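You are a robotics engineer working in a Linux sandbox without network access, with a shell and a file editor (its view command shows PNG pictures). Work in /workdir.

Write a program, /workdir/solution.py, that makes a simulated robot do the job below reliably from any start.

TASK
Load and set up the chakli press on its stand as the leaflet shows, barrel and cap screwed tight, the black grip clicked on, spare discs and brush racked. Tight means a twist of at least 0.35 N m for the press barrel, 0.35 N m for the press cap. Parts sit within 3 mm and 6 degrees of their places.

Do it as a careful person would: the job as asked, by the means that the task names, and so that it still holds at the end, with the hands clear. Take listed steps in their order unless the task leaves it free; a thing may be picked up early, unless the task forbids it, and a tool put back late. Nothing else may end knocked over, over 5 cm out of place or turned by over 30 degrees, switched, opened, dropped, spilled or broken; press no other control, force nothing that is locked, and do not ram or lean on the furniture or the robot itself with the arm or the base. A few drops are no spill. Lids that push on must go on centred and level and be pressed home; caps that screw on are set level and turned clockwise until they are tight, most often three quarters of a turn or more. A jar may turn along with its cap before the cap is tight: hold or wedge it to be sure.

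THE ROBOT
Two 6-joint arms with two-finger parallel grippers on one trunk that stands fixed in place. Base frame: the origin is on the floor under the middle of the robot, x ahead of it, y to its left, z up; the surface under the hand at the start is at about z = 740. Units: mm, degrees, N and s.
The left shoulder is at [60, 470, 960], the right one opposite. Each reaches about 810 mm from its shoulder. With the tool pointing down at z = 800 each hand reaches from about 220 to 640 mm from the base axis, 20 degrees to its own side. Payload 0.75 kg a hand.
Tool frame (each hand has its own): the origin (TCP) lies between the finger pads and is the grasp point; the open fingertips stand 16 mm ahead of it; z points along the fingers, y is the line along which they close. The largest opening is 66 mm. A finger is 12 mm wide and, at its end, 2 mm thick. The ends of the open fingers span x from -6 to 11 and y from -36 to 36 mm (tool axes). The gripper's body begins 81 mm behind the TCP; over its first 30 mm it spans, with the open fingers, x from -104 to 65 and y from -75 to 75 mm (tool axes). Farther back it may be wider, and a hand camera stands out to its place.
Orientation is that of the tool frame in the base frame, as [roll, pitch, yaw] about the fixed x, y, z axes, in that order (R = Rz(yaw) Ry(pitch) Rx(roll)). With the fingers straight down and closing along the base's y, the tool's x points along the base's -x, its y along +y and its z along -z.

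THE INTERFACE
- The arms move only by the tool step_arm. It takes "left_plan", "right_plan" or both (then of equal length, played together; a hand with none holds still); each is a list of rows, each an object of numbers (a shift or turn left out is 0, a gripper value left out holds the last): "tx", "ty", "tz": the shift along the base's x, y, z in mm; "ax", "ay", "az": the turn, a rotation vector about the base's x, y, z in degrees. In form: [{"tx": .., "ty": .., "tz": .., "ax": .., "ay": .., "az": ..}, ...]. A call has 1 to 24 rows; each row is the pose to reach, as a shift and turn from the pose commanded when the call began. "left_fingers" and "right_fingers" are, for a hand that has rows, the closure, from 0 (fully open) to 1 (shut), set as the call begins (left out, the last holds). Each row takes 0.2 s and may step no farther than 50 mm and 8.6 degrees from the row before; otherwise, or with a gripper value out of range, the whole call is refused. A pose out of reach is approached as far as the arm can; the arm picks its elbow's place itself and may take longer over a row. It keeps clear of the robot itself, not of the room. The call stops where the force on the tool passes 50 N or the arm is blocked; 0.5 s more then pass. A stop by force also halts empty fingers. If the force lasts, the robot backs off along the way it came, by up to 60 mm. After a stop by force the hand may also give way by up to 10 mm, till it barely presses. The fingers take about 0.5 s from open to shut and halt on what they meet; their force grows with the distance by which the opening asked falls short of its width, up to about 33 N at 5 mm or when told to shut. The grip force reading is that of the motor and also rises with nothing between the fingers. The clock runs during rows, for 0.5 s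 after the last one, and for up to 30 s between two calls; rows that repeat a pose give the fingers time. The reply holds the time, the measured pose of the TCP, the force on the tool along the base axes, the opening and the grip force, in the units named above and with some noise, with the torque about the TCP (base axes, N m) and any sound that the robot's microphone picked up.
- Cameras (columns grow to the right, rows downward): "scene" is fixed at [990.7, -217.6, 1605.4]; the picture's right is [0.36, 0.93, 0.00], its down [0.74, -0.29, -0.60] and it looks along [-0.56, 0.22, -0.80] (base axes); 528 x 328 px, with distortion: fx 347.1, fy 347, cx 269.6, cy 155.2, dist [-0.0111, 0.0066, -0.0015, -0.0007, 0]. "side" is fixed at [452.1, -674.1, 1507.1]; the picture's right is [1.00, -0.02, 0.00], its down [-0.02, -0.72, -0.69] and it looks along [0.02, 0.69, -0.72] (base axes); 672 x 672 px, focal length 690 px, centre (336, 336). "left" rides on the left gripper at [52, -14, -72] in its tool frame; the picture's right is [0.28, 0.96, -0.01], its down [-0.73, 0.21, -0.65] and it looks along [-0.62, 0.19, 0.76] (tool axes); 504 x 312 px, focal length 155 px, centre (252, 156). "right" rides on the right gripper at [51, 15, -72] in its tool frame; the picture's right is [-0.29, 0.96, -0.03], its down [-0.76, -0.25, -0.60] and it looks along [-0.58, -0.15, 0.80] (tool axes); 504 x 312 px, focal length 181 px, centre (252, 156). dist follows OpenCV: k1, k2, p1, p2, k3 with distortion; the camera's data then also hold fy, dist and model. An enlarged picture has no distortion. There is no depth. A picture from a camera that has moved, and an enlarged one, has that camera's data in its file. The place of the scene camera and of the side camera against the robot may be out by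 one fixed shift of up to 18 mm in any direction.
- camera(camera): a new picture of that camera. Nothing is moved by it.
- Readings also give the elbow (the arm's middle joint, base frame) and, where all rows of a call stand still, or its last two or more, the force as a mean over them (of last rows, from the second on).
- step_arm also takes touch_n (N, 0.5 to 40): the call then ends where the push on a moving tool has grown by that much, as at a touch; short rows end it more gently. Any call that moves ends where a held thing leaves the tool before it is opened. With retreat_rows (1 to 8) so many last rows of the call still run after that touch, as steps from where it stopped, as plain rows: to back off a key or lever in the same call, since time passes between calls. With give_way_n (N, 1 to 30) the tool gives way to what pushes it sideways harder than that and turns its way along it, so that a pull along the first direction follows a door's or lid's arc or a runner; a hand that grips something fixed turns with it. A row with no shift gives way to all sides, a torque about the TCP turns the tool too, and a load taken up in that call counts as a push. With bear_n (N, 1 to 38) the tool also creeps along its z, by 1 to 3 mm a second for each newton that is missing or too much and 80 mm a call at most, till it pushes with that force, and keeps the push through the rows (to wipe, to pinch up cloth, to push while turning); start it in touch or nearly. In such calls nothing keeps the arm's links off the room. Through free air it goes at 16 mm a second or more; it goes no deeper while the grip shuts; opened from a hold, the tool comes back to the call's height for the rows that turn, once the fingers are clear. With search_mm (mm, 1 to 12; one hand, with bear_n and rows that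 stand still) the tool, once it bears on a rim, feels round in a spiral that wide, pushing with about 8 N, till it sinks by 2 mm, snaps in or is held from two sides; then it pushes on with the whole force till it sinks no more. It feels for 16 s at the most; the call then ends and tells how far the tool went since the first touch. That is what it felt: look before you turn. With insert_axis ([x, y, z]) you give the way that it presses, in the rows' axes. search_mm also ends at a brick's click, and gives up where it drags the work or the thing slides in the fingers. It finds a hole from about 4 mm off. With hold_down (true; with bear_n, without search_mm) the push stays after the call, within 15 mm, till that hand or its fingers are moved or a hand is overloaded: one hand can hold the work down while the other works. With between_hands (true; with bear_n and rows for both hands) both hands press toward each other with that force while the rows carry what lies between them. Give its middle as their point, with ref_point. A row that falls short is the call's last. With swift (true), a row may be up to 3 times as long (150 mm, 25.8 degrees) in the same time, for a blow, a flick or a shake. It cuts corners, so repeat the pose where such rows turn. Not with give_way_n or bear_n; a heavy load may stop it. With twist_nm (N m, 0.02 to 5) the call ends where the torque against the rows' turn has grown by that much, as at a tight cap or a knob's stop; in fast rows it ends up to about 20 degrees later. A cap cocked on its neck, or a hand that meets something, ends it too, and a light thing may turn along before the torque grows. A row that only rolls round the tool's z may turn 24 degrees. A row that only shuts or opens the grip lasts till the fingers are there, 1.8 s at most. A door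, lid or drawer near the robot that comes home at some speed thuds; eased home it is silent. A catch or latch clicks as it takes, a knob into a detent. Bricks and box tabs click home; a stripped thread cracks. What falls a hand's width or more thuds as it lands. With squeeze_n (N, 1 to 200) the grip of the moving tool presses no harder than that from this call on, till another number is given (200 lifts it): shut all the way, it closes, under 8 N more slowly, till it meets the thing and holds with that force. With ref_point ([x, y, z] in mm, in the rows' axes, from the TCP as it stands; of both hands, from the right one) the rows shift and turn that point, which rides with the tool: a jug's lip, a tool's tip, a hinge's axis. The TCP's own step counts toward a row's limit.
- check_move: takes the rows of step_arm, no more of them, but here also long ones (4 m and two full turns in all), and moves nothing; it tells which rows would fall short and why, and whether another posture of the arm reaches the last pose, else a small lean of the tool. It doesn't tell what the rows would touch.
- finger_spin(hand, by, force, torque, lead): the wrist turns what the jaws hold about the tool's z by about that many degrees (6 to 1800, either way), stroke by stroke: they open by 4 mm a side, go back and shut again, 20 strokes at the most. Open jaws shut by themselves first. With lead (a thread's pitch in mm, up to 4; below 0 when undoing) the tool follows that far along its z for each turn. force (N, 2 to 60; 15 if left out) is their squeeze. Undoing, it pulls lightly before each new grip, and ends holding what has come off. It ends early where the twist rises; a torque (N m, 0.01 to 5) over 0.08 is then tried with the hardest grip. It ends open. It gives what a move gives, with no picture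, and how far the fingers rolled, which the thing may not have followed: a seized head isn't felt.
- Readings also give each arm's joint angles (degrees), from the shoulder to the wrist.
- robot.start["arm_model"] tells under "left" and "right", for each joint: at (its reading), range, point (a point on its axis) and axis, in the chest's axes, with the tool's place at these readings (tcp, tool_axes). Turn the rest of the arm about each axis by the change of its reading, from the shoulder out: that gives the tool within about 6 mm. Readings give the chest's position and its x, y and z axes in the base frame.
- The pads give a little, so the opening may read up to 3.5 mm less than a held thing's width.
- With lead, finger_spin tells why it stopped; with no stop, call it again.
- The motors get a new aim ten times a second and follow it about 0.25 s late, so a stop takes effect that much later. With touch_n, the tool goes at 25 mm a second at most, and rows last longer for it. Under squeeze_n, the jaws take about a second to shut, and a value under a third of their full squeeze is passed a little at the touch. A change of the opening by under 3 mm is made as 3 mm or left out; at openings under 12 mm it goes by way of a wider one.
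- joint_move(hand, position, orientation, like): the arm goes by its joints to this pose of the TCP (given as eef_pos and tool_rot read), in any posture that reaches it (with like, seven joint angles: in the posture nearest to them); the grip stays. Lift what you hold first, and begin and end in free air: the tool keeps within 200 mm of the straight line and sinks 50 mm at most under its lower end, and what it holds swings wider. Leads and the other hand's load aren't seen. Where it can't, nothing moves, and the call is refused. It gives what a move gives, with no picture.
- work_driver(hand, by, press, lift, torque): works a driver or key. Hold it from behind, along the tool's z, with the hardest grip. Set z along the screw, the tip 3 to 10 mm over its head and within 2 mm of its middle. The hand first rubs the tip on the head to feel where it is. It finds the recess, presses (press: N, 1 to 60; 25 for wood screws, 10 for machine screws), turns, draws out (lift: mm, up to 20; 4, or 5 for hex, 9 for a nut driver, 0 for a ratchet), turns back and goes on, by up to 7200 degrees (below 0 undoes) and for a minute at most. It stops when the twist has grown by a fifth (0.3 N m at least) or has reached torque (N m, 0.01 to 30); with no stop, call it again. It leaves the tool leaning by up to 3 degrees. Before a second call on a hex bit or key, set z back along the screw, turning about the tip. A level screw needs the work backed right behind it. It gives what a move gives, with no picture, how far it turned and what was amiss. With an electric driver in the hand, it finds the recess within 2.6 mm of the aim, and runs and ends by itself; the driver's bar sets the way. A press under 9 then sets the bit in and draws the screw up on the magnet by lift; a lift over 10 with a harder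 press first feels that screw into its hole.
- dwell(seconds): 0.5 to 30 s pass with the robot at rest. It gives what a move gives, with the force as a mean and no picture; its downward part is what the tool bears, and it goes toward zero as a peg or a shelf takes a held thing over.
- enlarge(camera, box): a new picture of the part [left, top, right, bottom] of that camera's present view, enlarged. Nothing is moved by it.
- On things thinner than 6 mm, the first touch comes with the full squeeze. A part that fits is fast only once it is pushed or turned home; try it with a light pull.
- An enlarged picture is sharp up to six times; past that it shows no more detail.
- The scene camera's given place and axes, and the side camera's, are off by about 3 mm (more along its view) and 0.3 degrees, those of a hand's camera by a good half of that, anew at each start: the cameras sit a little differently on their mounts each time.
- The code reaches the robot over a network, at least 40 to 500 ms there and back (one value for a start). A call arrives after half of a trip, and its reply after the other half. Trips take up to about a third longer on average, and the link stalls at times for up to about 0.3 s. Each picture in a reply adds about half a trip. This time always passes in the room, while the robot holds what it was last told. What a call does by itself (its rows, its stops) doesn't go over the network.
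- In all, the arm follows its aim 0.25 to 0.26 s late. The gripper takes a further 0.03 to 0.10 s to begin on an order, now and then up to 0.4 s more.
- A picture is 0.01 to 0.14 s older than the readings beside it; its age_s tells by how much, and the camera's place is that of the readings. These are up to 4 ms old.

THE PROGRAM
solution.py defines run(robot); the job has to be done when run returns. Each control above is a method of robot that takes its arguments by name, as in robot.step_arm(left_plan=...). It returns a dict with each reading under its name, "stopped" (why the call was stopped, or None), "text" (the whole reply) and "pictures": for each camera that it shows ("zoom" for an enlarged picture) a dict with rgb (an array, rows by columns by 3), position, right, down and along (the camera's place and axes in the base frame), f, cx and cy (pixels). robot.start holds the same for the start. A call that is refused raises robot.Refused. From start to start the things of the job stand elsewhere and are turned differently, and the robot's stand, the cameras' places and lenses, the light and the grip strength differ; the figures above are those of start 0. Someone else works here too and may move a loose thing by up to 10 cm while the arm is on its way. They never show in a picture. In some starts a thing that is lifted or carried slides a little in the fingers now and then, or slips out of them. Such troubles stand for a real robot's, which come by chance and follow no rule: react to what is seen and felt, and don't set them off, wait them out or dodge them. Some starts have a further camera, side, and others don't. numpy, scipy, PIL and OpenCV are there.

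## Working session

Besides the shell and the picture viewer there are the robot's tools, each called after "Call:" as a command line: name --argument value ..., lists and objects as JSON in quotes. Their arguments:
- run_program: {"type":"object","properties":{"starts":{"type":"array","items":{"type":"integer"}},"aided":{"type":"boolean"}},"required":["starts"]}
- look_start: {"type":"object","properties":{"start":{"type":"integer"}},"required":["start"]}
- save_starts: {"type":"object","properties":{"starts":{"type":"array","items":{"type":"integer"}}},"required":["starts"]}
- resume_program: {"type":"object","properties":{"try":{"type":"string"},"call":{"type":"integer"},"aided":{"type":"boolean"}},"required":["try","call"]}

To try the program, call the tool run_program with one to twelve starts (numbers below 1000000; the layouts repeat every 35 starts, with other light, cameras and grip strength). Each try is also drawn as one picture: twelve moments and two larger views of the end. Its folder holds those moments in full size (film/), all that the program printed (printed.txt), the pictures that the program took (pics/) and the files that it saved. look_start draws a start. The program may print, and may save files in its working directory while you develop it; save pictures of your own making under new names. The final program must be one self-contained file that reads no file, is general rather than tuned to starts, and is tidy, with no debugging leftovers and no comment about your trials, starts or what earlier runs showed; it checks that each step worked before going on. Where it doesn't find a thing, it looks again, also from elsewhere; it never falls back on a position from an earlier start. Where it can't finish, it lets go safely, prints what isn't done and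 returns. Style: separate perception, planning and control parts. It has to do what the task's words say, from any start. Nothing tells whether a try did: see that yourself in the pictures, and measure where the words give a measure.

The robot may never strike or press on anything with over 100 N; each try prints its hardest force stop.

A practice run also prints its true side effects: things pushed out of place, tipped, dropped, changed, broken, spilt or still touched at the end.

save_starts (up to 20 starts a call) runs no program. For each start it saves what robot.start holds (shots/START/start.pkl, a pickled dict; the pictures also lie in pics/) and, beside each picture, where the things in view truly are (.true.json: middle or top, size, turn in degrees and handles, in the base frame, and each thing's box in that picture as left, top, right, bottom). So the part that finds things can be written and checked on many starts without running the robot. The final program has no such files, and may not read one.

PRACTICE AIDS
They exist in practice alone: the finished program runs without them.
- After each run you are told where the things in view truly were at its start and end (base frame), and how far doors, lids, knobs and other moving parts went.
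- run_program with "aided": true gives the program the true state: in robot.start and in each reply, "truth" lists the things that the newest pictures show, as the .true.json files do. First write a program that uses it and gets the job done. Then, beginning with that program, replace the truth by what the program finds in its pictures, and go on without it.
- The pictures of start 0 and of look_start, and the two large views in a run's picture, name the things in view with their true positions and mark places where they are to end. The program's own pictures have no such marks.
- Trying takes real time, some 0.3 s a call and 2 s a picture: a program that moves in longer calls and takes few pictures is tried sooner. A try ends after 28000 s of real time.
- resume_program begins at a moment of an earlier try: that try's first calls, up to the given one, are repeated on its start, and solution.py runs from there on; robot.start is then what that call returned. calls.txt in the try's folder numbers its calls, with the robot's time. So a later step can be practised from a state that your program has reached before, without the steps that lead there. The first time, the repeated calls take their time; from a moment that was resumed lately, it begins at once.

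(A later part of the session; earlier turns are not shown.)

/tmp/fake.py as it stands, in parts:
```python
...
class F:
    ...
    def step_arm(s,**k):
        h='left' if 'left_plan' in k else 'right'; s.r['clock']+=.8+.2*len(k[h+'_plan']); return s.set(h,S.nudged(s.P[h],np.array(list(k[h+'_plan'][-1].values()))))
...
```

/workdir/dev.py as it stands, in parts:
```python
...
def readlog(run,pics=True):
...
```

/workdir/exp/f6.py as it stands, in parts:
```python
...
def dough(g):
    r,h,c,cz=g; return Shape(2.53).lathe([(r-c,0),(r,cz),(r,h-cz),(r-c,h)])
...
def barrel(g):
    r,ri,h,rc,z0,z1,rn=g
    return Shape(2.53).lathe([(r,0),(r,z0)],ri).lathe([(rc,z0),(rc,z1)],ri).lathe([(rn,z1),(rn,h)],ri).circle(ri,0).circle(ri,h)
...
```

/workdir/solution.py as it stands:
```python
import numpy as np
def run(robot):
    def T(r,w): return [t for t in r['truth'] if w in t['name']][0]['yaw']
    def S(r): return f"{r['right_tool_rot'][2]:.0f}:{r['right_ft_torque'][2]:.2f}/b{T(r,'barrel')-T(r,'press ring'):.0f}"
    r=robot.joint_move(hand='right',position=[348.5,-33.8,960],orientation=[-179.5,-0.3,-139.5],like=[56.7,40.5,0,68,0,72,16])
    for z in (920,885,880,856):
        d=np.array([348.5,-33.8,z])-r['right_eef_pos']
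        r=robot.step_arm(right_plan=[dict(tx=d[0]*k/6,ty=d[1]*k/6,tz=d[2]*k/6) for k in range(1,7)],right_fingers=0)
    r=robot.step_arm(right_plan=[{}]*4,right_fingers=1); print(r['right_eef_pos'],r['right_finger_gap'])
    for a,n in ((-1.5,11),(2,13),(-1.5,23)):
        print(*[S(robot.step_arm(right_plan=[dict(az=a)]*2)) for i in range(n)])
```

Call:
resume_program --try "013_start33" --call 360 --aided true

```text
start 33: the program ran to its end; ended at 697 s after 53 calls; force stops 0; side effects: press barrel is still touched; picture: runs/018_start33/film.png
truly, at the start (base frame, mm): press stand middle [377.0, 43.0, 761.0], turned -4.0 degrees; steel press disc middle [384.0, -268.0, 773.0], turned 95.0 degrees; steel press disc middle [414.0, -265.0, 773.0], turned 95.0 degrees; steel press disc middle [444.0, -262.0, 773.0], turned 95.0 degrees; steel press disc middle [474.0, -260.0, 773.0], turned 95.0 degrees; steel press disc middle [504.0, -257.0, 773.0], turned 95.0 degrees; steel press disc middle [534.0, -254.0, 773.0], turned 95.0 degrees; six sided press ring middle [544.0, 175.0, 760.0], turned 4.0 degrees; brass star disc middle [333.0, -175.0, 760.0], turned -81.0 degrees; dough roll middle [278.0, 199.0, 767.0], turned -64.0 degrees; press plunger middle [540.0, 261.0, 795.0], turned 124.0 degrees; steel wing grip middle [362.0, 322.0, 762.0], turned 72.0 degrees; blue disc brush middle [494.0, -176.0, 793.0], turned -129.0 degrees; press barrel middle [588.0, 404.0, 773.0], turned 78.0 degrees; press cap middle [451.0, 236.0, 765.0], turned 81.0 degrees; black palm grip middle [415.0, -193.0, 764.0], turned -125.0 degrees
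truly, at the end (base frame, mm): press stand middle [349.0, -3.0, 761.0], turned -8.0 degrees; steel press disc middle [384.0, -268.0, 773.0], turned 95.0 degrees; steel press disc middle [414.0, -265.0, 773.0], turned 95.0 degrees; steel press disc middle [444.0, -262.0, 773.0], turned 95.0 degrees; steel press disc middle [474.0, -260.0, 773.0], turned 95.0 degrees; steel press disc middle [504.0, -257.0, 773.0], turned 95.0 degrees; steel press disc middle [534.0, -254.0, 773.0], turned 95.0 degrees; six sided press ring middle [345.0, -33.0, 766.0], turned -70.0 degrees; dough roll middle [344.0, -33.0, 795.0], turned 43.0 degrees; press plunger middle [540.0, 261.0, 795.0], turned 124.0 degrees; steel wing grip middle [362.0, 322.0, 762.0], turned 72.0 degrees; blue disc brush middle [494.0, -176.0, 793.0], turned -129.0 degrees; press barrel middle [345.0, -33.0, 810.0], turned 18.0 degrees; press cap middle [451.0, 236.0, 765.0], turned 81.0 degrees; black palm grip middle [415.0, -193.0, 764.0], turned -125.0 degrees; press parts board middle [462.0, 297.0, 748.0], turned -101.0 degrees
[347.1, -35.2, 855.4] 47.4
-140:0.11/b98 -141:0.19/b98 -142:0.27/b98 -143:0.34/b96 -144:0.40/b95 -145:0.48/b94 -146:0.52/b94 -147:0.62/b92 -148:0.76/b92 -150:0.68/b91 -152:0.69/b91
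-152:0.39/b91 -152:0.11/b91 -151:-0.06/b91 -148:-0.07/b91 -147:-0.26/b91 -147:-0.49/b91 -145:-0.41/b91 -142:-0.28/b91 -140:-0.40/b91 -139:-0.51/b92 -138:-0.55/b92 -134:-0.31/b96 -132:-0.27/b99
-131:0.03/b99 -132:0.07/b99 -134:0.07/b98 -135:0.13/b98 -136:0.24/b98 -137:0.24/b97 -138:0.31/b96 -140:0.33/b95 -141:0.45/b94 -141:0.57/b93 -142:0.56/b93 -143:0.70/b92 -144:0.75/b91 -145:0.90/b91 -148:0.72/b90 -148:0.85/b90 -150:0.91/b90 -152:0.79/b89 -153:0.76/b89 -154:0.82/b89 -157:0.71/b89 -157:0.78/b88 -159:0.78/b88
```

```bash
cd /workdir && sed -i 's/((-1.5,11),(2,13),(-1.5,23))/((-1.5,11),(2,13),(-1.5,17))/' solution.py
```

```text
(no output)
```

Call:
resume_program --try "013_start33" --call 333 --aided true

```text
start 33: the program ran to its end; ended at 636 s after 47 calls; force stops 0; side effects: press barrel is still touched; picture: runs/019_start33/film.png
truly, at the start (base frame, mm): press stand middle [377.0, 43.0, 761.0], turned -4.0 degrees; steel press disc middle [384.0, -268.0, 773.0], turned 95.0 degrees; steel press disc middle [414.0, -265.0, 773.0], turned 95.0 degrees; steel press disc middle [444.0, -262.0, 773.0], turned 95.0 degrees; steel press disc middle [474.0, -260.0, 773.0], turned 95.0 degrees; steel press disc middle [504.0, -257.0, 773.0], turned 95.0 degrees; steel press disc middle [534.0, -254.0, 773.0], turned 95.0 degrees; six sided press ring middle [544.0, 175.0, 760.0], turned 4.0 degrees; brass star disc middle [333.0, -175.0, 760.0], turned -81.0 degrees; dough roll middle [278.0, 199.0, 767.0], turned -64.0 degrees; press plunger middle [540.0, 261.0, 795.0], turned 124.0 degrees; steel wing grip middle [362.0, 322.0, 762.0], turned 72.0 degrees; blue disc brush middle [494.0, -176.0, 793.0], turned -129.0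 degrees; press barrel middle [588.0, 404.0, 773.0], turned 78.0 degrees; press cap middle [451.0, 236.0, 765.0], turned 81.0 degrees; black palm grip middle [415.0, -193.0, 764.0], turned -125.0 degrees
truly, at the end (base frame, mm): press stand middle [349.0, -4.0, 761.0], turned -11.0 degrees; steel press disc middle [384.0, -268.0, 773.0], turned 95.0 degrees; steel press disc middle [414.0, -265.0, 773.0], turned 95.0 degrees; steel press disc middle [444.0, -262.0, 773.0], turned 95.0 degrees; steel press disc middle [474.0, -260.0, 773.0], turned 95.0 degrees; steel press disc middle [504.0, -257.0, 773.0], turned 95.0 degrees; steel press disc middle [534.0, -254.0, 773.0], turned 95.0 degrees; six sided press ring middle [344.0, -34.0, 766.0], turned -73.0 degrees; brass star disc middle [343.0, -33.0, 764.0], turned -85.0 degrees; dough roll middle [278.0, 199.0, 767.0], turned -64.0 degrees; press plunger middle [540.0, 261.0, 795.0], turned 124.0 degrees; steel wing grip middle [362.0, 322.0, 762.0], turned 72.0 degrees; blue disc brush middle [494.0, -176.0, 793.0], turned -129.0 degrees; press barrel middle [344.0, -34.0, 810.0], turned 22.0 degrees; press cap middle [451.0, 236.0, 765.0], turned 81.0 degrees; black palm grip middle [415.0, -193.0, 764.0], turned -125.0 degrees
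[348.1, -34.1, 856.3] 47.1
-140:0.23/b98 -140:0.44/b98 -140:0.64/b98 -140:0.75/b98 -142:0.79/b96 -144:0.69/b96 -146:0.67/b96 -146:0.73/b96 -149:0.67/b96 -150:0.67/b96 -152:0.56/b95
-152:0.28/b95 -152:0.01/b95 -151:-0.05/b96 -149:-0.09/b96 -148:-0.30/b96 -147:-0.49/b96 -145:-0.47/b96 -144:-0.50/b96 -141:-0.43/b96 -138:-0.27/b96 -136:-0.28/b96 -135:-0.52/b97 -134:-0.68/b96
-134:-0.45/b96 -134:-0.16/b96 -134:0.06/b96 -135:0.11/b97 -136:0.19/b97 -138:0.17/b96 -138:0.30/b97 -138:0.53/b97 -139:0.69/b96 -140:0.77/b97 -142:0.63/b96 -142:0.81/b96 -145:0.65/b96 -146:0.75/b95 -148:0.60/b95 -148:0.82/b95 -151:0.69/b95
```

```bash
cd /workdir
cat > solution.py <<'E'
import numpy as np
def run(robot):
    def T(r,w):
        t=[t for t in r['truth'] if w in t['name']][0]; return (t['centre'][2]+sum(t['foot_top_z']))/3
    def S(r): return f"{r['right_eef_pos'][2]-900:.1f}:{r['right_ft_force'][2]:.1f}/g{T(r,'palm')-900:.1f}p{T(r,'plunger')-860:.1f}d{T(r,'dough')-790:.1f}"+('HEARD' if 'heard' in r['text'] else '')
    for a,n in ((-2,19),(3,20),(-3,6)):
        print(*[S(robot.step_arm(right_plan=[dict(tz=a)]*3)) for i in range(n)])
E
```

```text
(no output)
```

Call:
resume_program --try "013_start33" --call 589 --aided true

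```text
start 33: the program crashed; ended at 990 s after 1 calls; force stops 0; side effects: press knob is still touched; picture: runs/020_start33/film.png
truly, at the start (base frame, mm): press stand middle [377.0, 43.0, 761.0], turned -4.0 degrees; steel press disc middle [384.0, -268.0, 773.0], turned 95.0 degrees; steel press disc middle [414.0, -265.0, 773.0], turned 95.0 degrees; steel press disc middle [444.0, -262.0, 773.0], turned 95.0 degrees; steel press disc middle [474.0, -260.0, 773.0], turned 95.0 degrees; steel press disc middle [504.0, -257.0, 773.0], turned 95.0 degrees; steel press disc middle [534.0, -254.0, 773.0], turned 95.0 degrees; six sided press ring middle [544.0, 175.0, 760.0], turned 4.0 degrees; brass star disc middle [333.0, -175.0, 760.0], turned -81.0 degrees; dough roll middle [278.0, 199.0, 767.0], turned -64.0 degrees; press plunger middle [540.0, 261.0, 795.0], turned 124.0 degrees; steel wing grip middle [362.0, 322.0, 762.0], turned 72.0 degrees; blue disc brush middle [494.0, -176.0, 793.0], turned -129.0 degrees; press barrel middle [588.0, 404.0, 773.0], turned 78.0 degrees; press cap middle [451.0, 236.0, 765.0], turned 81.0 degrees; black palm grip middle [415.0, -193.0, 764.0], turned -125.0 degrees
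truly, at the end (base frame, mm): press stand middle [349.0, -4.0, 761.0], turned -5.0 degrees; steel press disc middle [384.0, -268.0, 773.0], turned 95.0 degrees; steel press disc middle [414.0, -265.0, 773.0], turned 95.0 degrees; steel press disc middle [444.0, -262.0, 773.0], turned 95.0 degrees; steel press disc middle [474.0, -260.0, 773.0], turned 95.0 degrees; steel press disc middle [504.0, -257.0, 773.0], turned 95.0 degrees; steel press disc middle [534.0, -254.0, 773.0], turned 95.0 degrees; six sided press ring middle [346.0, -34.0, 766.0], turned -67.0 degrees; press plunger middle [347.0, -34.0, 869.0], turned 53.0 degrees; steel wing grip middle [346.0, -35.0, 839.0], turned -15.0 degrees; blue disc brush middle [494.0, -176.0, 793.0], turned -129.0 degrees; press barrel middle [346.0, -34.0, 810.0], turned 25.0 degrees; press cap middle [346.0, -34.0, 856.0], turned -35.0 degrees; black palm grip middle [343.0, -34.0, 930.0], turned -89.0 degrees; press disc board middle [426.0, -231.0, 754.0], turned -85.0 degrees; press parts board middle [462.0, 297.0, 748.0], turned -101.0 degrees
Traceback (most recent call last):
  File "solution.py", line 7, in run
    print(*[S(robot.step_arm(right_plan=[dict(tz=a)]*3)) for i in range(n)])
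            ~^^^^^^^^^^^^^^^^^^^^^^^^^^^^^^^^^^^^^^^^^^^
  File "solution.py", line 5, in S
    def S(r): return f"{r['right_eef_pos'][2]-900:.1f}:{r['right_ft_force'][2]:.1f}/g{T(r,'palm')-900:.1f}p{T(r,'plunger')-860:.1f}d{T(r,'dough')-790:.1f}"+('HEARD' if 'heard' in r['text'] else '')
                                                                                                                                     ~^^^^^^^^^^^
  File "solution.py", line 4, in T
    t=[t for t in r['truth'] if w in t['name']][0]; return (t['centre'][2]+sum(t['foot_top_z']))/3
      ~~~~~~~~~~~~~~~~~~~~~~~~~~~~~~~~~~~~~~~~~^^^
IndexError: list index out of range
```

```bash
cd /workdir && sed -i "s/d{T(r,'dough')-790:.1f}//" solution.py
```

```text
(no output)
```

Call:
resume_program --try "013_start33" --call 589 --aided true

```text
start 33: the program ran to its end; ended at 1046 s after 45 calls; force stops 0; side effects: press dough broken; press knob is still touched; picture: runs/021_start33/film.png
truly, at the start (base frame, mm): press stand middle [377.0, 43.0, 761.0], turned -4.0 degrees; steel press disc middle [384.0, -268.0, 773.0], turned 95.0 degrees; steel press disc middle [414.0, -265.0, 773.0], turned 95.0 degrees; steel press disc middle [444.0, -262.0, 773.0], turned 95.0 degrees; steel press disc middle [474.0, -260.0, 773.0], turned 95.0 degrees; steel press disc middle [504.0, -257.0, 773.0], turned 95.0 degrees; steel press disc middle [534.0, -254.0, 773.0], turned 95.0 degrees; six sided press ring middle [544.0, 175.0, 760.0], turned 4.0 degrees; brass star disc middle [333.0, -175.0, 760.0], turned -81.0 degrees; dough roll middle [278.0, 199.0, 767.0], turned -64.0 degrees; press plunger middle [540.0, 261.0, 795.0], turned 124.0 degrees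; steel wing grip middle [362.0, 322.0, 762.0], turned 72.0 degrees; blue disc brush middle [494.0, -176.0, 793.0], turned -129.0 degrees; press barrel middle [588.0, 404.0, 773.0], turned 78.0 degrees; press cap middle [451.0, 236.0, 765.0], turned 81.0 degrees; black palm grip middle [415.0, -193.0, 764.0], turned -125.0 degrees
truly, at the end (base frame, mm): press stand middle [349.0, -4.0, 761.0], turned -5.0 degrees; steel press disc middle [384.0, -268.0, 773.0], turned 95.0 degrees; steel press disc middle [414.0, -265.0, 773.0], turned 95.0 degrees; steel press disc middle [444.0, -262.0, 773.0], turned 95.0 degrees; steel press disc middle [474.0, -260.0, 773.0], turned 95.0 degrees; steel press disc middle [504.0, -257.0, 773.0], turned 95.0 degrees; steel press disc middle [534.0, -254.0, 773.0], turned 95.0 degrees; six sided press ring middle [346.0, -34.0, 766.0], turned -66.0 degrees; press plunger middle [346.0, -35.0, 862.0], turned 54.0 degrees; steel wing grip middle [346.0, -35.0, 839.0], turned -14.0 degrees; blue disc brush middle [494.0, -176.0, 793.0], turned -129.0 degrees; press barrel middle [346.0, -34.0, 810.0], turned 26.0 degrees; press cap middle [346.0, -34.0, 856.0], turned -34.0 degrees; black palm grip middle [344.0, -35.0, 924.0], turned -88.0 degrees; press disc board middle [426.0, -231.0, 754.0], turned -85.0 degrees; press parts board middle [462.0, 297.0, 748.0], turned -101.0 degrees
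38.2:2.8/g29.7p9.0 35.3:2.7/g27.0p9.0 34.7:5.3/g26.0p8.0 34.6:4.3/g26.0p8.0 34.5:5.8/g26.0p8.0 32.7:5.9/g24.0p6.0 30.9:6.9/g22.0p4.0 29.6:7.6/g21.0p3.0 27.1:7.4/g18.0p0.3 27.0:9.1/g18.0p0.3 25.0:10.3/g16.7p-1.0 24.8:11.3/g16.3p-1.3 24.6:14.0/g16.0p-2.0 23.9:13.5/g15.3p-2.3 22.3:14.5/g14.0p-4.0 20.4:14.8/g12.0p-6.0 18.9:15.8/g10.7p-7.0 18.3:15.8/g10.0p-8.0 16.5:16.8/g8.7p-9.0
7.6:6.9/g0.3p-5.7 7.6:4.2/g0.3p-5.7 7.8:2.8/g0.3p-5.7 8.5:1.8/g0.7p-5.0 10.9:0.2/g3.3p-3.0 12.0:-1.7/g4.3p-2.0 13.2:-2.1/g5.7p-1.0 14.9:-2.3/g7.0p1.0 16.4:-2.4/g9.0p2.0 17.6:-3.2/g10.0p2.3 19.3:-4.3/g11.7p2.3 22.9:-4.6/g15.0p2.0 25.1:-3.7/g17.7p2.0 27.9:-4.5/g20.3p2.0 30.7:-3.1/g23.0p2.0 31.1:-4.9/g23.3p2.0 34.1:-4.2/g26.3p2.0 36.1:-4.6/g28.3p2.0 37.4:-4.6/g30.0p2.0 40.1:-4.1/g33.0p2.0
41.3:0.0/g33.7p2.0 41.2:0.5/g33.7p2.0 40.7:1.1/g33.3p2.0 36.8:0.1/g29.0p2.0 33.5:0.1/g26.0p2.0 31.7:1.0/g24.3p2.0
```

```bash
cd /workdir && cat > tz.py <<'E'
import sys; sys.path.insert(0,'/workdir')
from dev import *
run,a,b=sys.argv[1],int(sys.argv[2]),int(sys.argv[3]); i=-1; last=None
for n,k,r in readlog(run,False):
    if n=='note': continue
    i+=1
    if not a<=i<=b or not r.get('truth'): continue
    s=' '.join(f"{w}{[int(x) for x in t['centre']]} y{t['yaw']:.0f} t{t['tilt']}|" for w in sys.argv[4:] for t in r.get('truth',[]) if w in t['name'])
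    h=k.get('hand') or ('left' if 'left_plan' in k else 'right')
    if s!=last: print(i,s,r.get(h+'_eef_pos',''),r.get(h+'_ft_force',''))
    last=s
E
python tz.py 013_start33 586 599 palm plunger; python tz.py 013_start12 611 623 palm plunger; ls runs/013_start12/ov | sed -n '/^06[01]/p'; ls start0/pics v | head -60 | tr '\n' ' '
```

```text
586 palm[345, -36, 951] y-87 t1| plunger[347, -35, 871] y53 t1|  
588 palm[345, -34, 941] y-87 t0| plunger[347, -35, 871] y53 t1| [349.3, -35.5, 948.6] [0.8, 0.4, 2.6]
589 palm[344, -34, 933] y-87 t0| plunger[347, -35, 871] y53 t1| [348.6, -35.3, 941.4] [1.5, 0.3, 2.7]
590 palm[344, -34, 929] y-87 t0| plunger[347, -35, 871] y53 t1| [348.6, -35.7, 937.3] [0.0, 0.4, 2.7]
591 palm[344, -33, 922] y-87 t1| plunger[346, -34, 864] y53 t0| [348.1, -34.4, 929.8] [1.7, 3.8, 7.5]
592 palm[343, -33, 918] y-87 t1| plunger[346, -34, 860] y53 t0| [347.4, -34.6, 925.6] [-0.1, 0.4, 8.4]
593 palm[342, -34, 915] y-87 t10| plunger[346, -35, 858] y53 t1| [345.7, -35.1, 922.7] [3.5, 7.4, 10.8]
594 palm[341, -34, 902] y-84 t21| plunger[346, -34, 851] y54 t1| [344.8, -35.0, 903.5] [3.4, 6.9, 18.6]
595 palm[342, -38, 896] y-84 t3| plunger[344, -36, 851] y55 t2| [342.2, -39.7, 881.2] [6.5, 10.7, 19.2]
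596 palm[345, -35, 897] y-83 t2| plunger[346, -35, 851] y54 t1| [344.4, -37.2, 881.2] [-0.4, -0.9, 2.7]
597 palm[345, -35, 897] y-83 t2| plunger[346, -35, 852] y54 t1| [344.5, -37.1, 881.6] [-0.2, 0.4, 3.1]
598 palm[346, -34, 905] y-82 t0| plunger[346, -34, 859] y54 t0| [344.7, -37.6, 881.7] [-0.1, 0.5, -0.2]
599 palm[346, -34, 905] y-82 t0| plunger[346, -34, 860] y54 t0| [343.7, -39.5, 901.8] [-0.2, 0.7, -4.6]
611 palm[333, -39, 946] y-178 t0| plunger[336, -41, 867] y-34 t0|  
612 palm[333, -39, 934] y-178 t0| plunger[336, -41, 867] y-34 t0| [336.2, -35.7, 946.3] [0.8, 1.4, 1.2]
613 palm[333, -39, 927] y-178 t0| plunger[336, -41, 867] y-34 t0| [336.4, -35.5, 939.8] [1.1, 0.5, 1.9]
614 palm[333, -39, 924] y-178 t0| plunger[336, -41, 867] y-34 t0| [336.3, -35.8, 935.9] [-1.0, -0.5, 0.7]
615 palm[333, -39, 914] y-179 t0| plunger[336, -41, 859] y-34 t0| [336.4, -35.3, 926.3] [1.0, 3.3, 7.7]
616 palm[333, -39, 911] y-179 t0| plunger[336, -41, 856] y-34 t0| [335.8, -35.9, 923.9] [-0.5, -1.4, 10.6]
617 palm[332, -40, 906] y-178 t5| plunger[336, -41, 851] y-34 t1| [334.7, -36.5, 916.5] [1.1, 3.6, 18.5]
618 palm[329, -43, 895] y177 t29| plunger[336, -41, 847] y-34 t2| [331.5, -39.7, 891.3] [4.4, 6.2, 16.9]
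619 palm[331, -43, 895] y179 t28| plunger[336, -41, 847] y-34 t1| [331.5, -42.2, 880.2] [-0.7, 0.6, 34.1]
620 palm[330, -42, 897] y179 t28| plunger[336, -41, 849] y-34 t1| [331.2, -41.5, 881.7] [2.5, 4.9, 5.3]
622 palm[337, -41, 900] y180 t0| plunger[336, -41, 856] y-34 t0| [331.4, -40.8, 881.9] [3.2, 4.5, 1.0]
623 palm[337, -41, 900] y180 t0| plunger[336, -41, 857] y-34 t0| [330.5, -42.9, 901.4] [0.7, 1.3, -4.3]
0602_black_grip.jpg
0604_black_grip.jpg
0609_held.jpg
0610_stand.jpg
0611_plunger.jpg
start0/pics: 000_left.json 000_left.png 000_right.json 000_right.png 000_scene.json 000_scene.png 000_side.json 000_side.png  v: a.jpg a.png b.jpg side0.jpg side1.jpg side2.jpg 
```

```bash
cd /workdir && cat > solution.py <<'E'
import numpy as np
def run(robot):
    def C(r,w): return [t for t in r['truth'] if w in t['name']][0]
    def T(r,w):
        t=C(r,w); return (t['centre'][2]+sum(t['foot_top_z']))/3
    def D(r): return np.subtract(C(r,'plunger')['centre'],C(r,'palm')['centre'])
    def S(r): return f"{r['right_eef_pos'][2]-900:.1f}:{r['right_ft_force'][2]:.1f}/d{T(r,'palm')-T(r,'plunger'):.1f}p{T(r,'plunger')-860:.1f}({D(r)[0]:.0f},{D(r)[1]:.0f})"+('HEARD' if 'heard' in r['text'] else '')
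    r=robot.step_arm(right_plan=[dict(tx=2,ty=-.5,tz=-2)]*3)
    for i in range(3):
        d=D(r); r=robot.step_arm(right_plan=[dict(tx=d[0],ty=d[1],tz=-2)]*3)
    for a,n in ((-2,19),(3,22),(-3,10)):
        print(*[S(robot.step_arm(right_plan=[dict(tz=a)]*3)) for i in range(n)])
E
./ovs 013_start12 609 611 393 404
```

```text
(no output)
```

Call:
resume_program --try "013_start33" --call 588 --aided true

```text
start 33: the program ran to its end; ended at 1056 s after 55 calls; force stops 0; side effects: press knob is still touched; picture: runs/022_start33/film.png
truly, at the start (base frame, mm): press stand middle [377.0, 43.0, 761.0], turned -4.0 degrees; steel press disc middle [384.0, -268.0, 773.0], turned 95.0 degrees; steel press disc middle [414.0, -265.0, 773.0], turned 95.0 degrees; steel press disc middle [444.0, -262.0, 773.0], turned 95.0 degrees; steel press disc middle [474.0, -260.0, 773.0], turned 95.0 degrees; steel press disc middle [504.0, -257.0, 773.0], turned 95.0 degrees; steel press disc middle [534.0, -254.0, 773.0], turned 95.0 degrees; six sided press ring middle [544.0, 175.0, 760.0], turned 4.0 degrees; brass star disc middle [333.0, -175.0, 760.0], turned -81.0 degrees; dough roll middle [278.0, 199.0, 767.0], turned -64.0 degrees; press plunger middle [540.0, 261.0, 795.0], turned 124.0 degrees; steel wing grip middle [362.0, 322.0, 762.0], turned 72.0 degrees; blue disc brush middle [494.0, -176.0, 793.0], turned -129.0 degrees; press barrel middle [588.0, 404.0, 773.0], turned 78.0 degrees; press cap middle [451.0, 236.0, 765.0], turned 81.0 degrees; black palm grip middle [415.0, -193.0, 764.0], turned -125.0 degrees
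truly, at the end (base frame, mm): press stand middle [349.0, -4.0, 761.0], turned -5.0 degrees; steel press disc middle [384.0, -268.0, 773.0], turned 95.0 degrees; steel press disc middle [414.0, -265.0, 773.0], turned 95.0 degrees; steel press disc middle [444.0, -262.0, 773.0], turned 95.0 degrees; steel press disc middle [474.0, -260.0, 773.0], turned 95.0 degrees; steel press disc middle [504.0, -257.0, 773.0], turned 95.0 degrees; steel press disc middle [534.0, -254.0, 773.0], turned 95.0 degrees; six sided press ring middle [347.0, -34.0, 766.0], turned -66.0 degrees; press plunger middle [347.0, -34.0, 866.0], turned 52.0 degrees; steel wing grip middle [346.0, -35.0, 839.0], turned -14.0 degrees; blue disc brush middle [494.0, -176.0, 793.0], turned -129.0 degrees; press barrel middle [347.0, -34.0, 810.0], turned 26.0 degrees; press cap middle [347.0, -34.0, 856.0], turned -34.0 degrees; black palm grip middle [350.0, -31.0, 924.0], turned -89.0 degrees; press disc board middle [426.0, -231.0, 754.0], turned -85.0 degrees; press parts board middle [462.0, 297.0, 748.0], turned -101.0 degrees
33.6:-1.3/d56.0p9.0(-1,-1) 32.4:-0.5/d54.7p9.0(-1,-1) 32.0:2.0/d54.7p9.0(-1,-2) 30.7:2.9/d53.0p9.0(-2,-1) 30.0:3.3/d52.3p9.0(-2,-2) 28.2:3.0/d51.0p9.0(-2,-2) 26.0:2.5/d48.7p9.0(-2,-2) 24.0:3.5/d46.7p9.0(-2,-2) 21.8:7.3/d45.3p8.0(-1,-1) 21.8:7.0/d45.3p8.0(-2,-2) 21.4:6.6/d44.7p8.0(-2,-2) 18.6:7.7/d45.3p5.0(-2,-2) 17.4:8.5/d44.7p4.0(-1,-1) 15.7:8.6/d45.3p2.0(-2,-2) 15.6:9.5/d45.3p2.0(-1,-1) 15.6:11.3/d45.0p2.0(-1,-1) 14.1:11.8/d44.7p1.0(-2,-2) 12.8:13.8/d45.0p-0.7(-2,-2) 11.1:13.3/d45.0p-2.0(-2,-2)
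11.1:9.4/d45.3p-2.3(-2,-2) 10.9:7.8/d45.0p-2.0(-2,-1) 11.5:5.9/d45.0p-2.0(-1,-1) 12.5:4.2/d45.0p-1.0(-1,-1) 14.9:1.6/d45.0p1.0(-1,-1) 15.6:0.1/d45.0p2.0(-1,-1) 17.1:0.0/d45.7p3.3(-1,-1) 18.2:-0.9/d45.7p4.3(-1,-1) 20.9:-1.7/d45.7p7.0(-1,-1) 21.5:-2.3/d45.7p7.7(-1,0) 24.7:-3.5/d48.7p7.7(-1,0) 26.4:-2.8/d50.7p7.7(-1,0) 28.9:-3.2/d53.0p7.7(-1,0) 31.4:-3.5/d55.7p7.7(-2,0) 31.8:-3.1/d56.0p7.7(-1,1) 34.3:-3.8/d58.7p7.7(-2,0) 36.6:-4.0/d60.7p7.7(-2,0) 38.5:-4.6/d62.3p7.7(-1,1) 42.6:-4.5/d66.7p7.7(-2,0) 44.9:-4.7/d69.3p7.7(-2,0) 46.8:-4.4/d71.0p7.7(-2,0) 50.7:-3.9/d75.0p7.7(-2,0)
50.8:0.9/d75.0p7.7(-3,-1) 50.8:0.1/d75.0p7.7(-3,-2) 49.1:2.7/d73.0p7.7(-3,-2) 46.2:0.9/d70.3p7.7(-3,-2) 44.4:1.8/d68.7p7.7(-3,-2) 43.1:1.6/d67.3p7.7(-4,-3) 39.6:2.3/d63.7p7.7(-3,-3) 36.3:2.1/d60.3p7.7(-3,-2) 34.2:0.9/d58.3p7.7(-3,-2) 32.4:4.2/d57.7p6.3(-3,-3)
```

View /workdir/v/a.jpg

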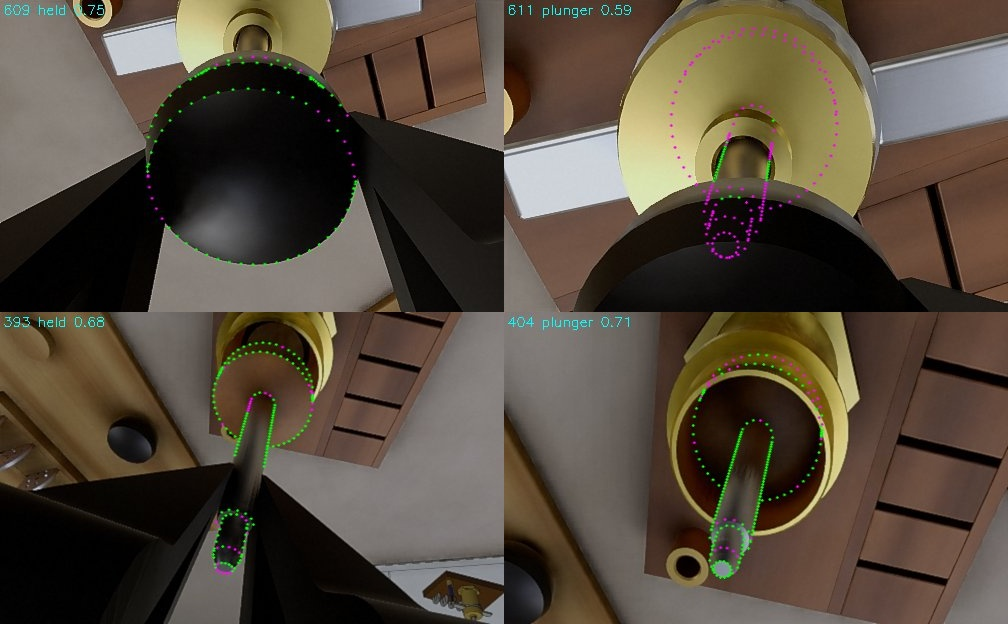

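```bash
cd /workdir
cat > solution.py <<'E'
import numpy as np
def run(robot):
    def C(r,w): return [t for t in r['truth'] if w in t['name']][0]
    def T(r,w):
        t=C(r,w); return (t['centre'][2]+sum(t['foot_top_z']))/3
    def D(r): return np.subtract(C(r,'plunger')['centre'],C(r,'palm')['centre'])
    def S(r): return f"{r['right_ft_force'][2]:.0f}/d{T(r,'palm')-T(r,'plunger'):.1f}p{T(r,'plunger')-860:.0f}"+('HEARD' if 'heard' in r['text'] else '')
    def go(n=3,f=None,**k): return robot.step_arm(right_plan=[{a:b*min(1,(i+1)/max(1,n-2)) for a,b in k.items()} for i in range(n)],**({} if f is None else dict(right_fingers=f)))
    r=go(tx=2,ty=-.5,tz=-2)
    for i in range(3):
        d=D(r); r=go(tx=d[0],ty=d[1],tz=-2)
    r=go(8,tz=-14,tx=-1,ty=-1); r=go(tz=-4); print(S(r),D(r),r['right_eef_pos'])
    r=go(4,f=0); r=go(6,tz=45); r=go(4,f=1); r=go(6,tz=-30); print(S(r),D(r),r['right_eef_pos'])
    o=[]
    while r['right_ft_force'][2]<36 and len(o)<45:
        r=go(tz=-4); o.append(S(r))
    print(*o, D(r), r['right_eef_pos'])
    r=go(10,tz=4*len(o)+25); r=go(4,f=0)
    for i in range(3):
        r=go(6,tz=C(r,'palm')['centre'][2]+8-r['right_eef_pos'][2])
    r=go(4,f=1); print(r['right_finger_gap'])
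    print(*[S(go(tz=3)) for i in range(20)])
E
```

```text
(no output)
```

Call:
resume_program --try "013_start33" --call 588 --aided true

```text
start 33: the program ran to its end; ended at 1057 s after 49 calls; force stops 0; side effects: press dough broken; press knob is still touched; picture: runs/023_start33/film.png
truly, at the start (base frame, mm): press stand middle [377.0, 43.0, 761.0], turned -4.0 degrees; steel press disc middle [384.0, -268.0, 773.0], turned 95.0 degrees; steel press disc middle [414.0, -265.0, 773.0], turned 95.0 degrees; steel press disc middle [444.0, -262.0, 773.0], turned 95.0 degrees; steel press disc middle [474.0, -260.0, 773.0], turned 95.0 degrees; steel press disc middle [504.0, -257.0, 773.0], turned 95.0 degrees; steel press disc middle [534.0, -254.0, 773.0], turned 95.0 degrees; six sided press ring middle [544.0, 175.0, 760.0], turned 4.0 degrees; brass star disc middle [333.0, -175.0, 760.0], turned -81.0 degrees; dough roll middle [278.0, 199.0, 767.0], turned -64.0 degrees; press plunger middle [540.0, 261.0, 795.0], turned 124.0 degrees; steel wing grip middle [362.0, 322.0, 762.0], turned 72.0 degrees; blue disc brush middle [494.0, -176.0, 793.0], turned -129.0 degrees; press barrel middle [588.0, 404.0, 773.0], turned 78.0 degrees; press cap middle [451.0, 236.0, 765.0], turned 81.0 degrees; black palm grip middle [415.0, -193.0, 764.0], turned -125.0 degrees
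truly, at the end (base frame, mm): press stand middle [349.0, -4.0, 761.0], turned -5.0 degrees; steel press disc middle [384.0, -268.0, 773.0], turned 95.0 degrees; steel press disc middle [414.0, -265.0, 773.0], turned 95.0 degrees; steel press disc middle [444.0, -262.0, 773.0], turned 95.0 degrees; steel press disc middle [474.0, -260.0, 773.0], turned 95.0 degrees; steel press disc middle [504.0, -257.0, 773.0], turned 95.0 degrees; steel press disc middle [534.0, -254.0, 773.0], turned 95.0 degrees; six sided press ring middle [346.0, -35.0, 766.0], turned -65.0 degrees; press plunger middle [345.0, -34.0, 889.0], turned 52.0 degrees; steel wing grip middle [346.0, -35.0, 839.0], turned -13.0 degrees; blue disc brush middle [494.0, -176.0, 793.0], turned -129.0 degrees; press barrel middle [346.0, -35.0, 810.0], turned 27.0 degrees; press cap middle [346.0, -35.0, 856.0], turned -33.0 degrees; black palm grip middle [343.0, -32.0, 933.0], turned -88.0 degrees; press disc board middle [426.0, -231.0, 754.0], turned -85.0 degrees; press parts board middle [462.0, 297.0, 748.0], turned -101.0 degrees
4/d45.3p9 [ -2.  -2. -45.] [353.1, -32.3, 923.0]
10/d45.0p4 [ -2.  -2. -45.] [353.6, -32.0, 939.4]
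11/d45.0p2 13/d45.0p0 15/d45.0p-1 17/d45.0p-2 18/d45.0p-3 18/d45.0p-5 20/d44.7p-7 21/d44.0p-6HEARD 22/d43.7p-9 21/d43.7p-12 23/d43.7p-15 25/d44.0p-18 41/d43.3p-9 [ -3.  -4. -43.] [359.1, -25.0, 924.3]
40.0
2/d44.3p-10 0/d44.0p-10 -3/d44.0p-9 -5/d44.0p-8 -4/d44.0p-4 -3/d44.0p-2 -4/d44.0p-1 -7/d43.7p0 -6/d44.3p2 -3/d44.3p3 -5/d43.7p3 -8/d43.7p4 -8/d44.0p8 -7/d44.3p11 -7/d44.0p11 -7/d43.7p14 -8/d44.0p16 -6/d44.0p22 -6/d43.7p25 -7/d43.7p29
```

```bash
cd /workdir
cat src/f_scene.py
```

```text
# ============================================================================ perception: the things on the table

class Part:
    """One thing of the job, at the scale of this press."""

    def __init__(self, kind, scale):
        self.kind, self.name, self.scale = kind, kind.name, scale
        self.shape = kind.shape.scaled(scale)
        corners = self.shape.corners
        self.middle = (corners.min(axis=0) + corners.max(axis=0)) / 2
        self.pose = None
        self.mounted = False    # whether it rides on the stand
        turns = [turn(Z * a) for a in np.arange(0, 360, kind.period or 10)]
        flips = [np.eye(4), turn(X * 180, self.middle)][:1 + kind.reversible]
        self.symmetries = np.array([a @ b for b in flips for a in turns])

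    @property
    def centre(self):
        return carry(self.pose, self.middle)

    def resting(self, tilt=0, height=0):
        """Its pose when it lies with this tilt, its middle over the origin."""
        pose = turn(Y * tilt) @ shift(-self.middle)
        return shift(Z * (height - carry(pose, self.shape.corners)[:, 2].min())) @ pose

    def ways_to_lie(self, usual_only):
        for tilt, height in self.kind.rests[:1 if usual_only else None]:
            period = (180 if self.kind.reversible else 360) if tilt else self.kind.period
            for yaw in np.arange(0, period or 1, 12):
                yield turn(Z * yaw) @ self.resting(tilt, height)

    def settled(self, pose):
        """A pose that is nearly one of rest, made exactly so."""
        for tilt, _ in self.kind.rests:
            for wanted in (tilt, 180 - tilt)[:1 + self.kind.reversible]:
                excess = angle_between(pose[:3, 2], Z) - wanted
                if abs(excess) < 3:
                    return turn(unit(np.cross(pose[:3, 2], Z)) * excess, carry(pose, self.middle)) @ pose
        return pose

    def offset(self, pose, other):
        """How far apart two poses of this part are, in mm and in degrees, its symmetries aside."""
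        tilt = angle_between(pose[:3, 2], other[:3, 2])
        angle = min(tilt, 180 - tilt) if self.kind.reversible else tilt
        if self.kind.period:
            angle = min(length(difference(alike, other)[3:]) for alike in pose @ self.symmetries)
        return length(carry(pose - other, self.middle)), angle

    def solids(self):
        return [carry(self.pose, hull.corners) for hull, _ in self.shape.solids]

    def overlaps(self, pose, other, other_pose):
        def reaches_into(a, a_pose, b, b_pose):
            core = a.middle + 0.6 * (np.r_[a.shape.corners, [a.middle]] - a.middle)
            return b.shape.distance(carry(inverse(b_pose) @ a_pose, core)).min() < (8 if a.kind is b.kind else 0)
        return reaches_into(self, pose, other, other_pose) or reaches_into(other, other_pose, self, pose)


@dataclass
class Match:
    """Where pictures put a part: `score` is the share of its edges that they bear out, `shown` their length."""
    pose: np.ndarray
    score: float = 0.0
    shown: float = 0.0

    @property
    def good(self):
        return self.score > 0.42 and self.shown > 40

    @property
    def evidence(self):
        return (self.score - 0.4) * np.sqrt(self.shown)


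def match(part, pose, views, sigmas, reaches, others=(), play=0.5, axes=np.eye(3)):
    """Fit a part to pictures whose cameras may each be out by `play` mm; `others` may hide it.

    `sigmas` tell how far it may be shifted along, and turned about, the axes.
    """
    middle = carry(pose, part.middle)

    def placed(x):
        return shift(axes @ x[:3]) @ turn(axes @ x[3:6], middle) @ pose

    def sight(number, view):
        back = inverse(view.pose)
        return Sight(view, part.shape, lambda x: shift([*x[6 + 2 * number:][:2], 0]) @ back @ placed(x),
                     [(other.shape, back @ other.pose, 0.3) for other in others])

    sights = [sight(*numbered) for numbered in enumerate(views)]
    fit = fit_edges(sights, np.r_[sigmas, [play * (len(views) > 1)] * 2 * len(views)], reaches)
    return Match(placed(fit.unknowns), fit.score, fit.counts.sum() * part.shape.spacing)


def match_held(part, view, tool, squash):
    """Fit a part that is held, perhaps squashed, and may have slid or swung between the pads."""
    flatten = tool @ np.diag([1, squash, 1, 1]) @ inverse(tool)

    def fit_from(pose):
        return match(part, pose, [view], [2, 0.5, 2, 1.5, 4, 1.5], [4, 2.5, 1.5, 1, 0.7], axes=tool[:3, :3])

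    found = fit_from(flatten @ part.pose)
    if found.score < 0.62:
        swung = [turn(tool[:3, 1] * angle, carry(tool, Z * 8)) @ flatten @ part.pose for angle in range(-36, 37, 12)]
        slid = [shift(s) @ pose for pose in swung for s in likely_shifts(view, part.shape, pose, 10, 1, tool[:3, ::2])]
        found = max([found] + [fit_from(pose) for pose in slid], key=lambda other: other.evidence + (other is found))
    show("held", [Contour(view, part.shape, inverse(view.pose) @ found.pose)], f"{found.score:.2f}")  # DEV
    found.pose = inverse(flatten) @ found.pose
    found.pose = frame(found.pose[:3, 3], found.pose[:3, 1], found.pose[:3, 2])
    return found


def best_views(part, pose, views, count=3):
    """The views that show most of a part."""
    sparse = part.shape.thinned(60)
    shares = []
    for view in views:
        seen_as = inverse(view.pose) @ pose
        contour = Contour(view, sparse, seen_as) if view.contains(view.project(carry(seen_as, part.middle)), -30) else ()
        shares.append(len(contour) and len(contour) / contour.total)
    return [views[i] for i in np.argsort(shares)[::-1][:count] if shares[i] > 0.5]


def search(part, poses, views, spots, step, count):
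    """The likeliest places of a part that lies, in one of these poses, somewhere on a grid of spots."""
    sparse = part.shape.thinned(100)
    guesses = [(score, shift(spots[row, column]) @ pose) for pose in poses
               for score, row, column in summits(vote(views, sparse, pose, spots, step, 160), 3, count)]
    tried, matches = [], []
    for _, pose in sorted(guesses, key=lambda guess: -guess[0]):
        if len(tried) < count and all(length(carry(pose - p, part.middle)) > 2.5 * step
                                      or angle_between(pose[:3, 2], p[:3, 2]) > 30 for p in tried):
            tried.append(pose)
            if chosen := best_views(part, pose, views):
                found = match(part, pose, chosen, [5, 5, 4, 6, 6, 12], [7, 4, 2.5, 1.5], play=1.0)
                found.score -= max(0.0, echo(part, found.pose, chosen) - 0.25)
                matches.append(found)
    return matches


def echo(part, pose, views):
    """How well a part also fits when slid on by its own size: so it does where only a long edge was matched."""
    size, sparse = np.ptp(part.shape.corners, axis=0).max(), part.shape.thinned(100)
    ways = [sign * way for way in (pose[:3, 2], unit(np.cross(pose[:3, 2] + 1e-3 * X, Z))) for sign in (1, -1)]
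    supports = [np.concatenate([Contour(view, sparse, inverse(view.pose) @ shift(way * size) @ pose).support(0.9)
                                for view in views]) for way in ways]
    return max(support.sum() / (len(support) + 10) for support in supports)


def find_board(views, stand, side, top):
    """The board to one side of the stand: the corners of its top."""
    shape = Shape(5).prism(rectangle(-152, 152, -120, 120, -BOARD_HEIGHT), BOARD_HEIGHT)
    spots = grid(340, 580, -100, 100, 8) + [0, stand[1, 3] + side * 280, top]
    guesses = [(score, shift(spots[row, column]) @ turn(Z * yaw)) for yaw in range(-24, 25, 3)
               for score, row, column in summits(vote(views, shape.thinned(150), turn(Z * yaw), spots, 14, 900), 2, 1)]
    boards = []
    for _, pose in sorted(guesses, key=lambda guess: -guess[0])[:4]:
        def placed(x):
            return nudged(pose, [*x[:3], 0, 0, x[3]]) @ np.diag([1 + x[4], 1 + x[5], 1, 1])
        sights = [Sight(view, shape, lambda x, back=inverse(view.pose): back @ placed(x)) for view in views]
        fit = fit_edges(sights, [20, 20, 2, 5, 0.04, 0.04], [20, 12, 6, 3, 2])
        oddness = np.maximum(np.abs(fit.unknowns[4:]) - 0.07, 0).sum()
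        boards.append((fit.score - 4 * oddness, carry(placed(fit.unknowns), shape.corners[4:])))
    return max(boards, key=lambda board: board[0])[1]


def find_table_edge(views, height, things):
    """The table's near edge, as a pose whose x axis points onto the table. `things` are points known to be on it."""
    shape = Shape(8).line(-Y * 400, Y * 400)
    shape.solids.append((Hull(rectangle(1, 2, -400, 400, -2), rectangle(1, 2, -400, 400, -1)), None))
    edges = []
    for yaw in np.arange(-14, 14.1, 0.5):
        pose = turn(Z * yaw)
        nearest = carry(inverse(pose), things)[:, 0].min()
        spots = grid(nearest - 120, nearest + 10, 0, 0, 3) + Z * height
        edges += [(score, shift(spots[row, 0]) @ pose)
                  for score, row, _ in summits(vote(views, shape, pose, spots, 4, 900), 2, 1)]
    score, pose = max(edges, key=lambda edge: edge[0])
    say("table edge", score, pose[0, 3], heading(pose[:, 0]))  # DEV
    return pose if score > 0.55 else shift([things[:, 0].min(), 0, height])


class Scene:
    """What is known of the table and of everything on it."""

    def __init__(self, stand_pose, scale):
        self.scale = scale
        self.stand = Part(STAND, scale)
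        self.stand.pose = stand_pose
        self.table = stand_pose[2, 3] - STAND_HEIGHT * scale
        self.parts = [Part(kind, scale) for kind in
                      [DISC] * len(SLOTS) + [RING, STAR, BARREL, DOUGH, PLUNGER, WING, CAP, GRIP, BRUSH]]
        self.boards, self.holders, self.edge = [], [], None
        self.mirages = []       # (kind, place) of finds that a closer look did not bear out

    def part(self, kind):
        return next(part for part in self.parts if part.kind is kind)

    def known(self, *but):
        return [part for part in [self.stand, *self.parts] if part.pose is not None and part not in but]

    def move_stand(self, pose):
        change = pose @ inverse(self.stand.pose)
        for part in self.known():
            if part.mounted or part is self.stand:
                part.pose = change @ part.pose

    def chart(self, views):
        """Find the boards and the table's edge."""
        self.boards = [find_board(views, self.stand.pose, side, self.table + BOARD_HEIGHT) for side in (1, -1)]
        self.edge = find_table_edge(views, self.table, np.vstack(self.boards + self.stand.solids()))

    def note_holders(self):
        """Mark the room that the rack, blocks and holder take under and beside the parts that came on them."""
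        for part in self.known(self.stand):
            radius, height = part.kind.holder
            if radius:
                self.holders.append(polygon(radius, self.table + BOARD_HEIGHT + height, 12, centre=part.centre))

    def ground(self, spots):
        """The spots, set on the table or on a board."""
        spots = spots * [1, 1, 0] + Z * self.table
        for board in self.boards:
            inside = Hull(board, board - Z * 30).distance(spots.reshape(-1, 3)) < 0
            spots[inside.reshape(spots.shape[:-1]), 2] = self.table + BOARD_HEIGHT
        return spots

    def plausible(self, part, pose):
        """Whether a part could be at a pose: over the table, not sunk into it, and clear of the other parts."""
        centre = carry(pose, part.middle)
        sunk = self.ground(centre[None])[0, 2] - carry(pose, part.shape.corners)[:, 2].min()
        return (carry(inverse(self.edge), centre)[0] > 0 and sunk < 6 + 10 * (part.kind is not DISC)
                and not any(kind is part.kind and length(place - centre) < 10 for kind, place in self.mirages)
                and not any(part.overlaps(pose, other, other.pose) for other in self.known(part)))

    def recognise(self, views, area=(220, 720, -600, 620), step=5):
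        """Look in the pictures for the missing parts, first as they usually lie. Returns the doubtful finds."""
        spots = self.ground(grid(*area, step))
        doubtful = []
        for usual_only, least in ((True, 0.55), (False, 0.45)):
            missing = [part for part in self.parts if part.pose is None]
            offers = []
            for part in {part.name: part for part in missing}.values():
                count = 4 + 5 * sum(other.kind is part.kind for other in self.parts)
                offers += [(found, part.kind) for found in
                           search(part, part.ways_to_lie(usual_only), views, spots, step, count) if found.score > least]
            for found, kind in sorted(offers, key=lambda offer: -offer[0].evidence):
                part = next((part for part in missing if part.kind is kind and part.pose is None), None)
                if part and self.plausible(part, found.pose):
                    part.pose = part.settled(found.pose)
                    say("found", part.name, part.centre, part.pose[:3, 2], found.score, found.evidence)  # DEV
                    doubtful += [part] * int(found.evidence < 9)
        return doubtful

    def neighbours(self, part, *but):
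        return [other for other in self.known(part, *but) if length(other.centre - part.centre) < 170]

    def refine(self, part, views, reach=0):
        """Fit a part to close pictures, near where it is thought to be."""
        shifts = [np.zeros(3)] + (likely_shifts(views[-1], part.shape, part.pose, reach, 2) if reach else [])
        found = max((match(part, shift(s) @ part.pose, views, [3, 3, 2.5, 3, 3, 6], [4, 2.5, 1.5, 1],
                           self.neighbours(part)) for s in shifts), key=lambda found: found.evidence)
        show(part.name, [Contour(views[-1], part.shape, inverse(views[-1].pose) @ found.pose)], f"{found.score:.2f}")  # DEV
        say("  see", part.name, found.score, int(found.shown), carry(found.pose - part.pose, part.middle), difference(found.pose, part.pose)[3:])  # DEV
        return found
```

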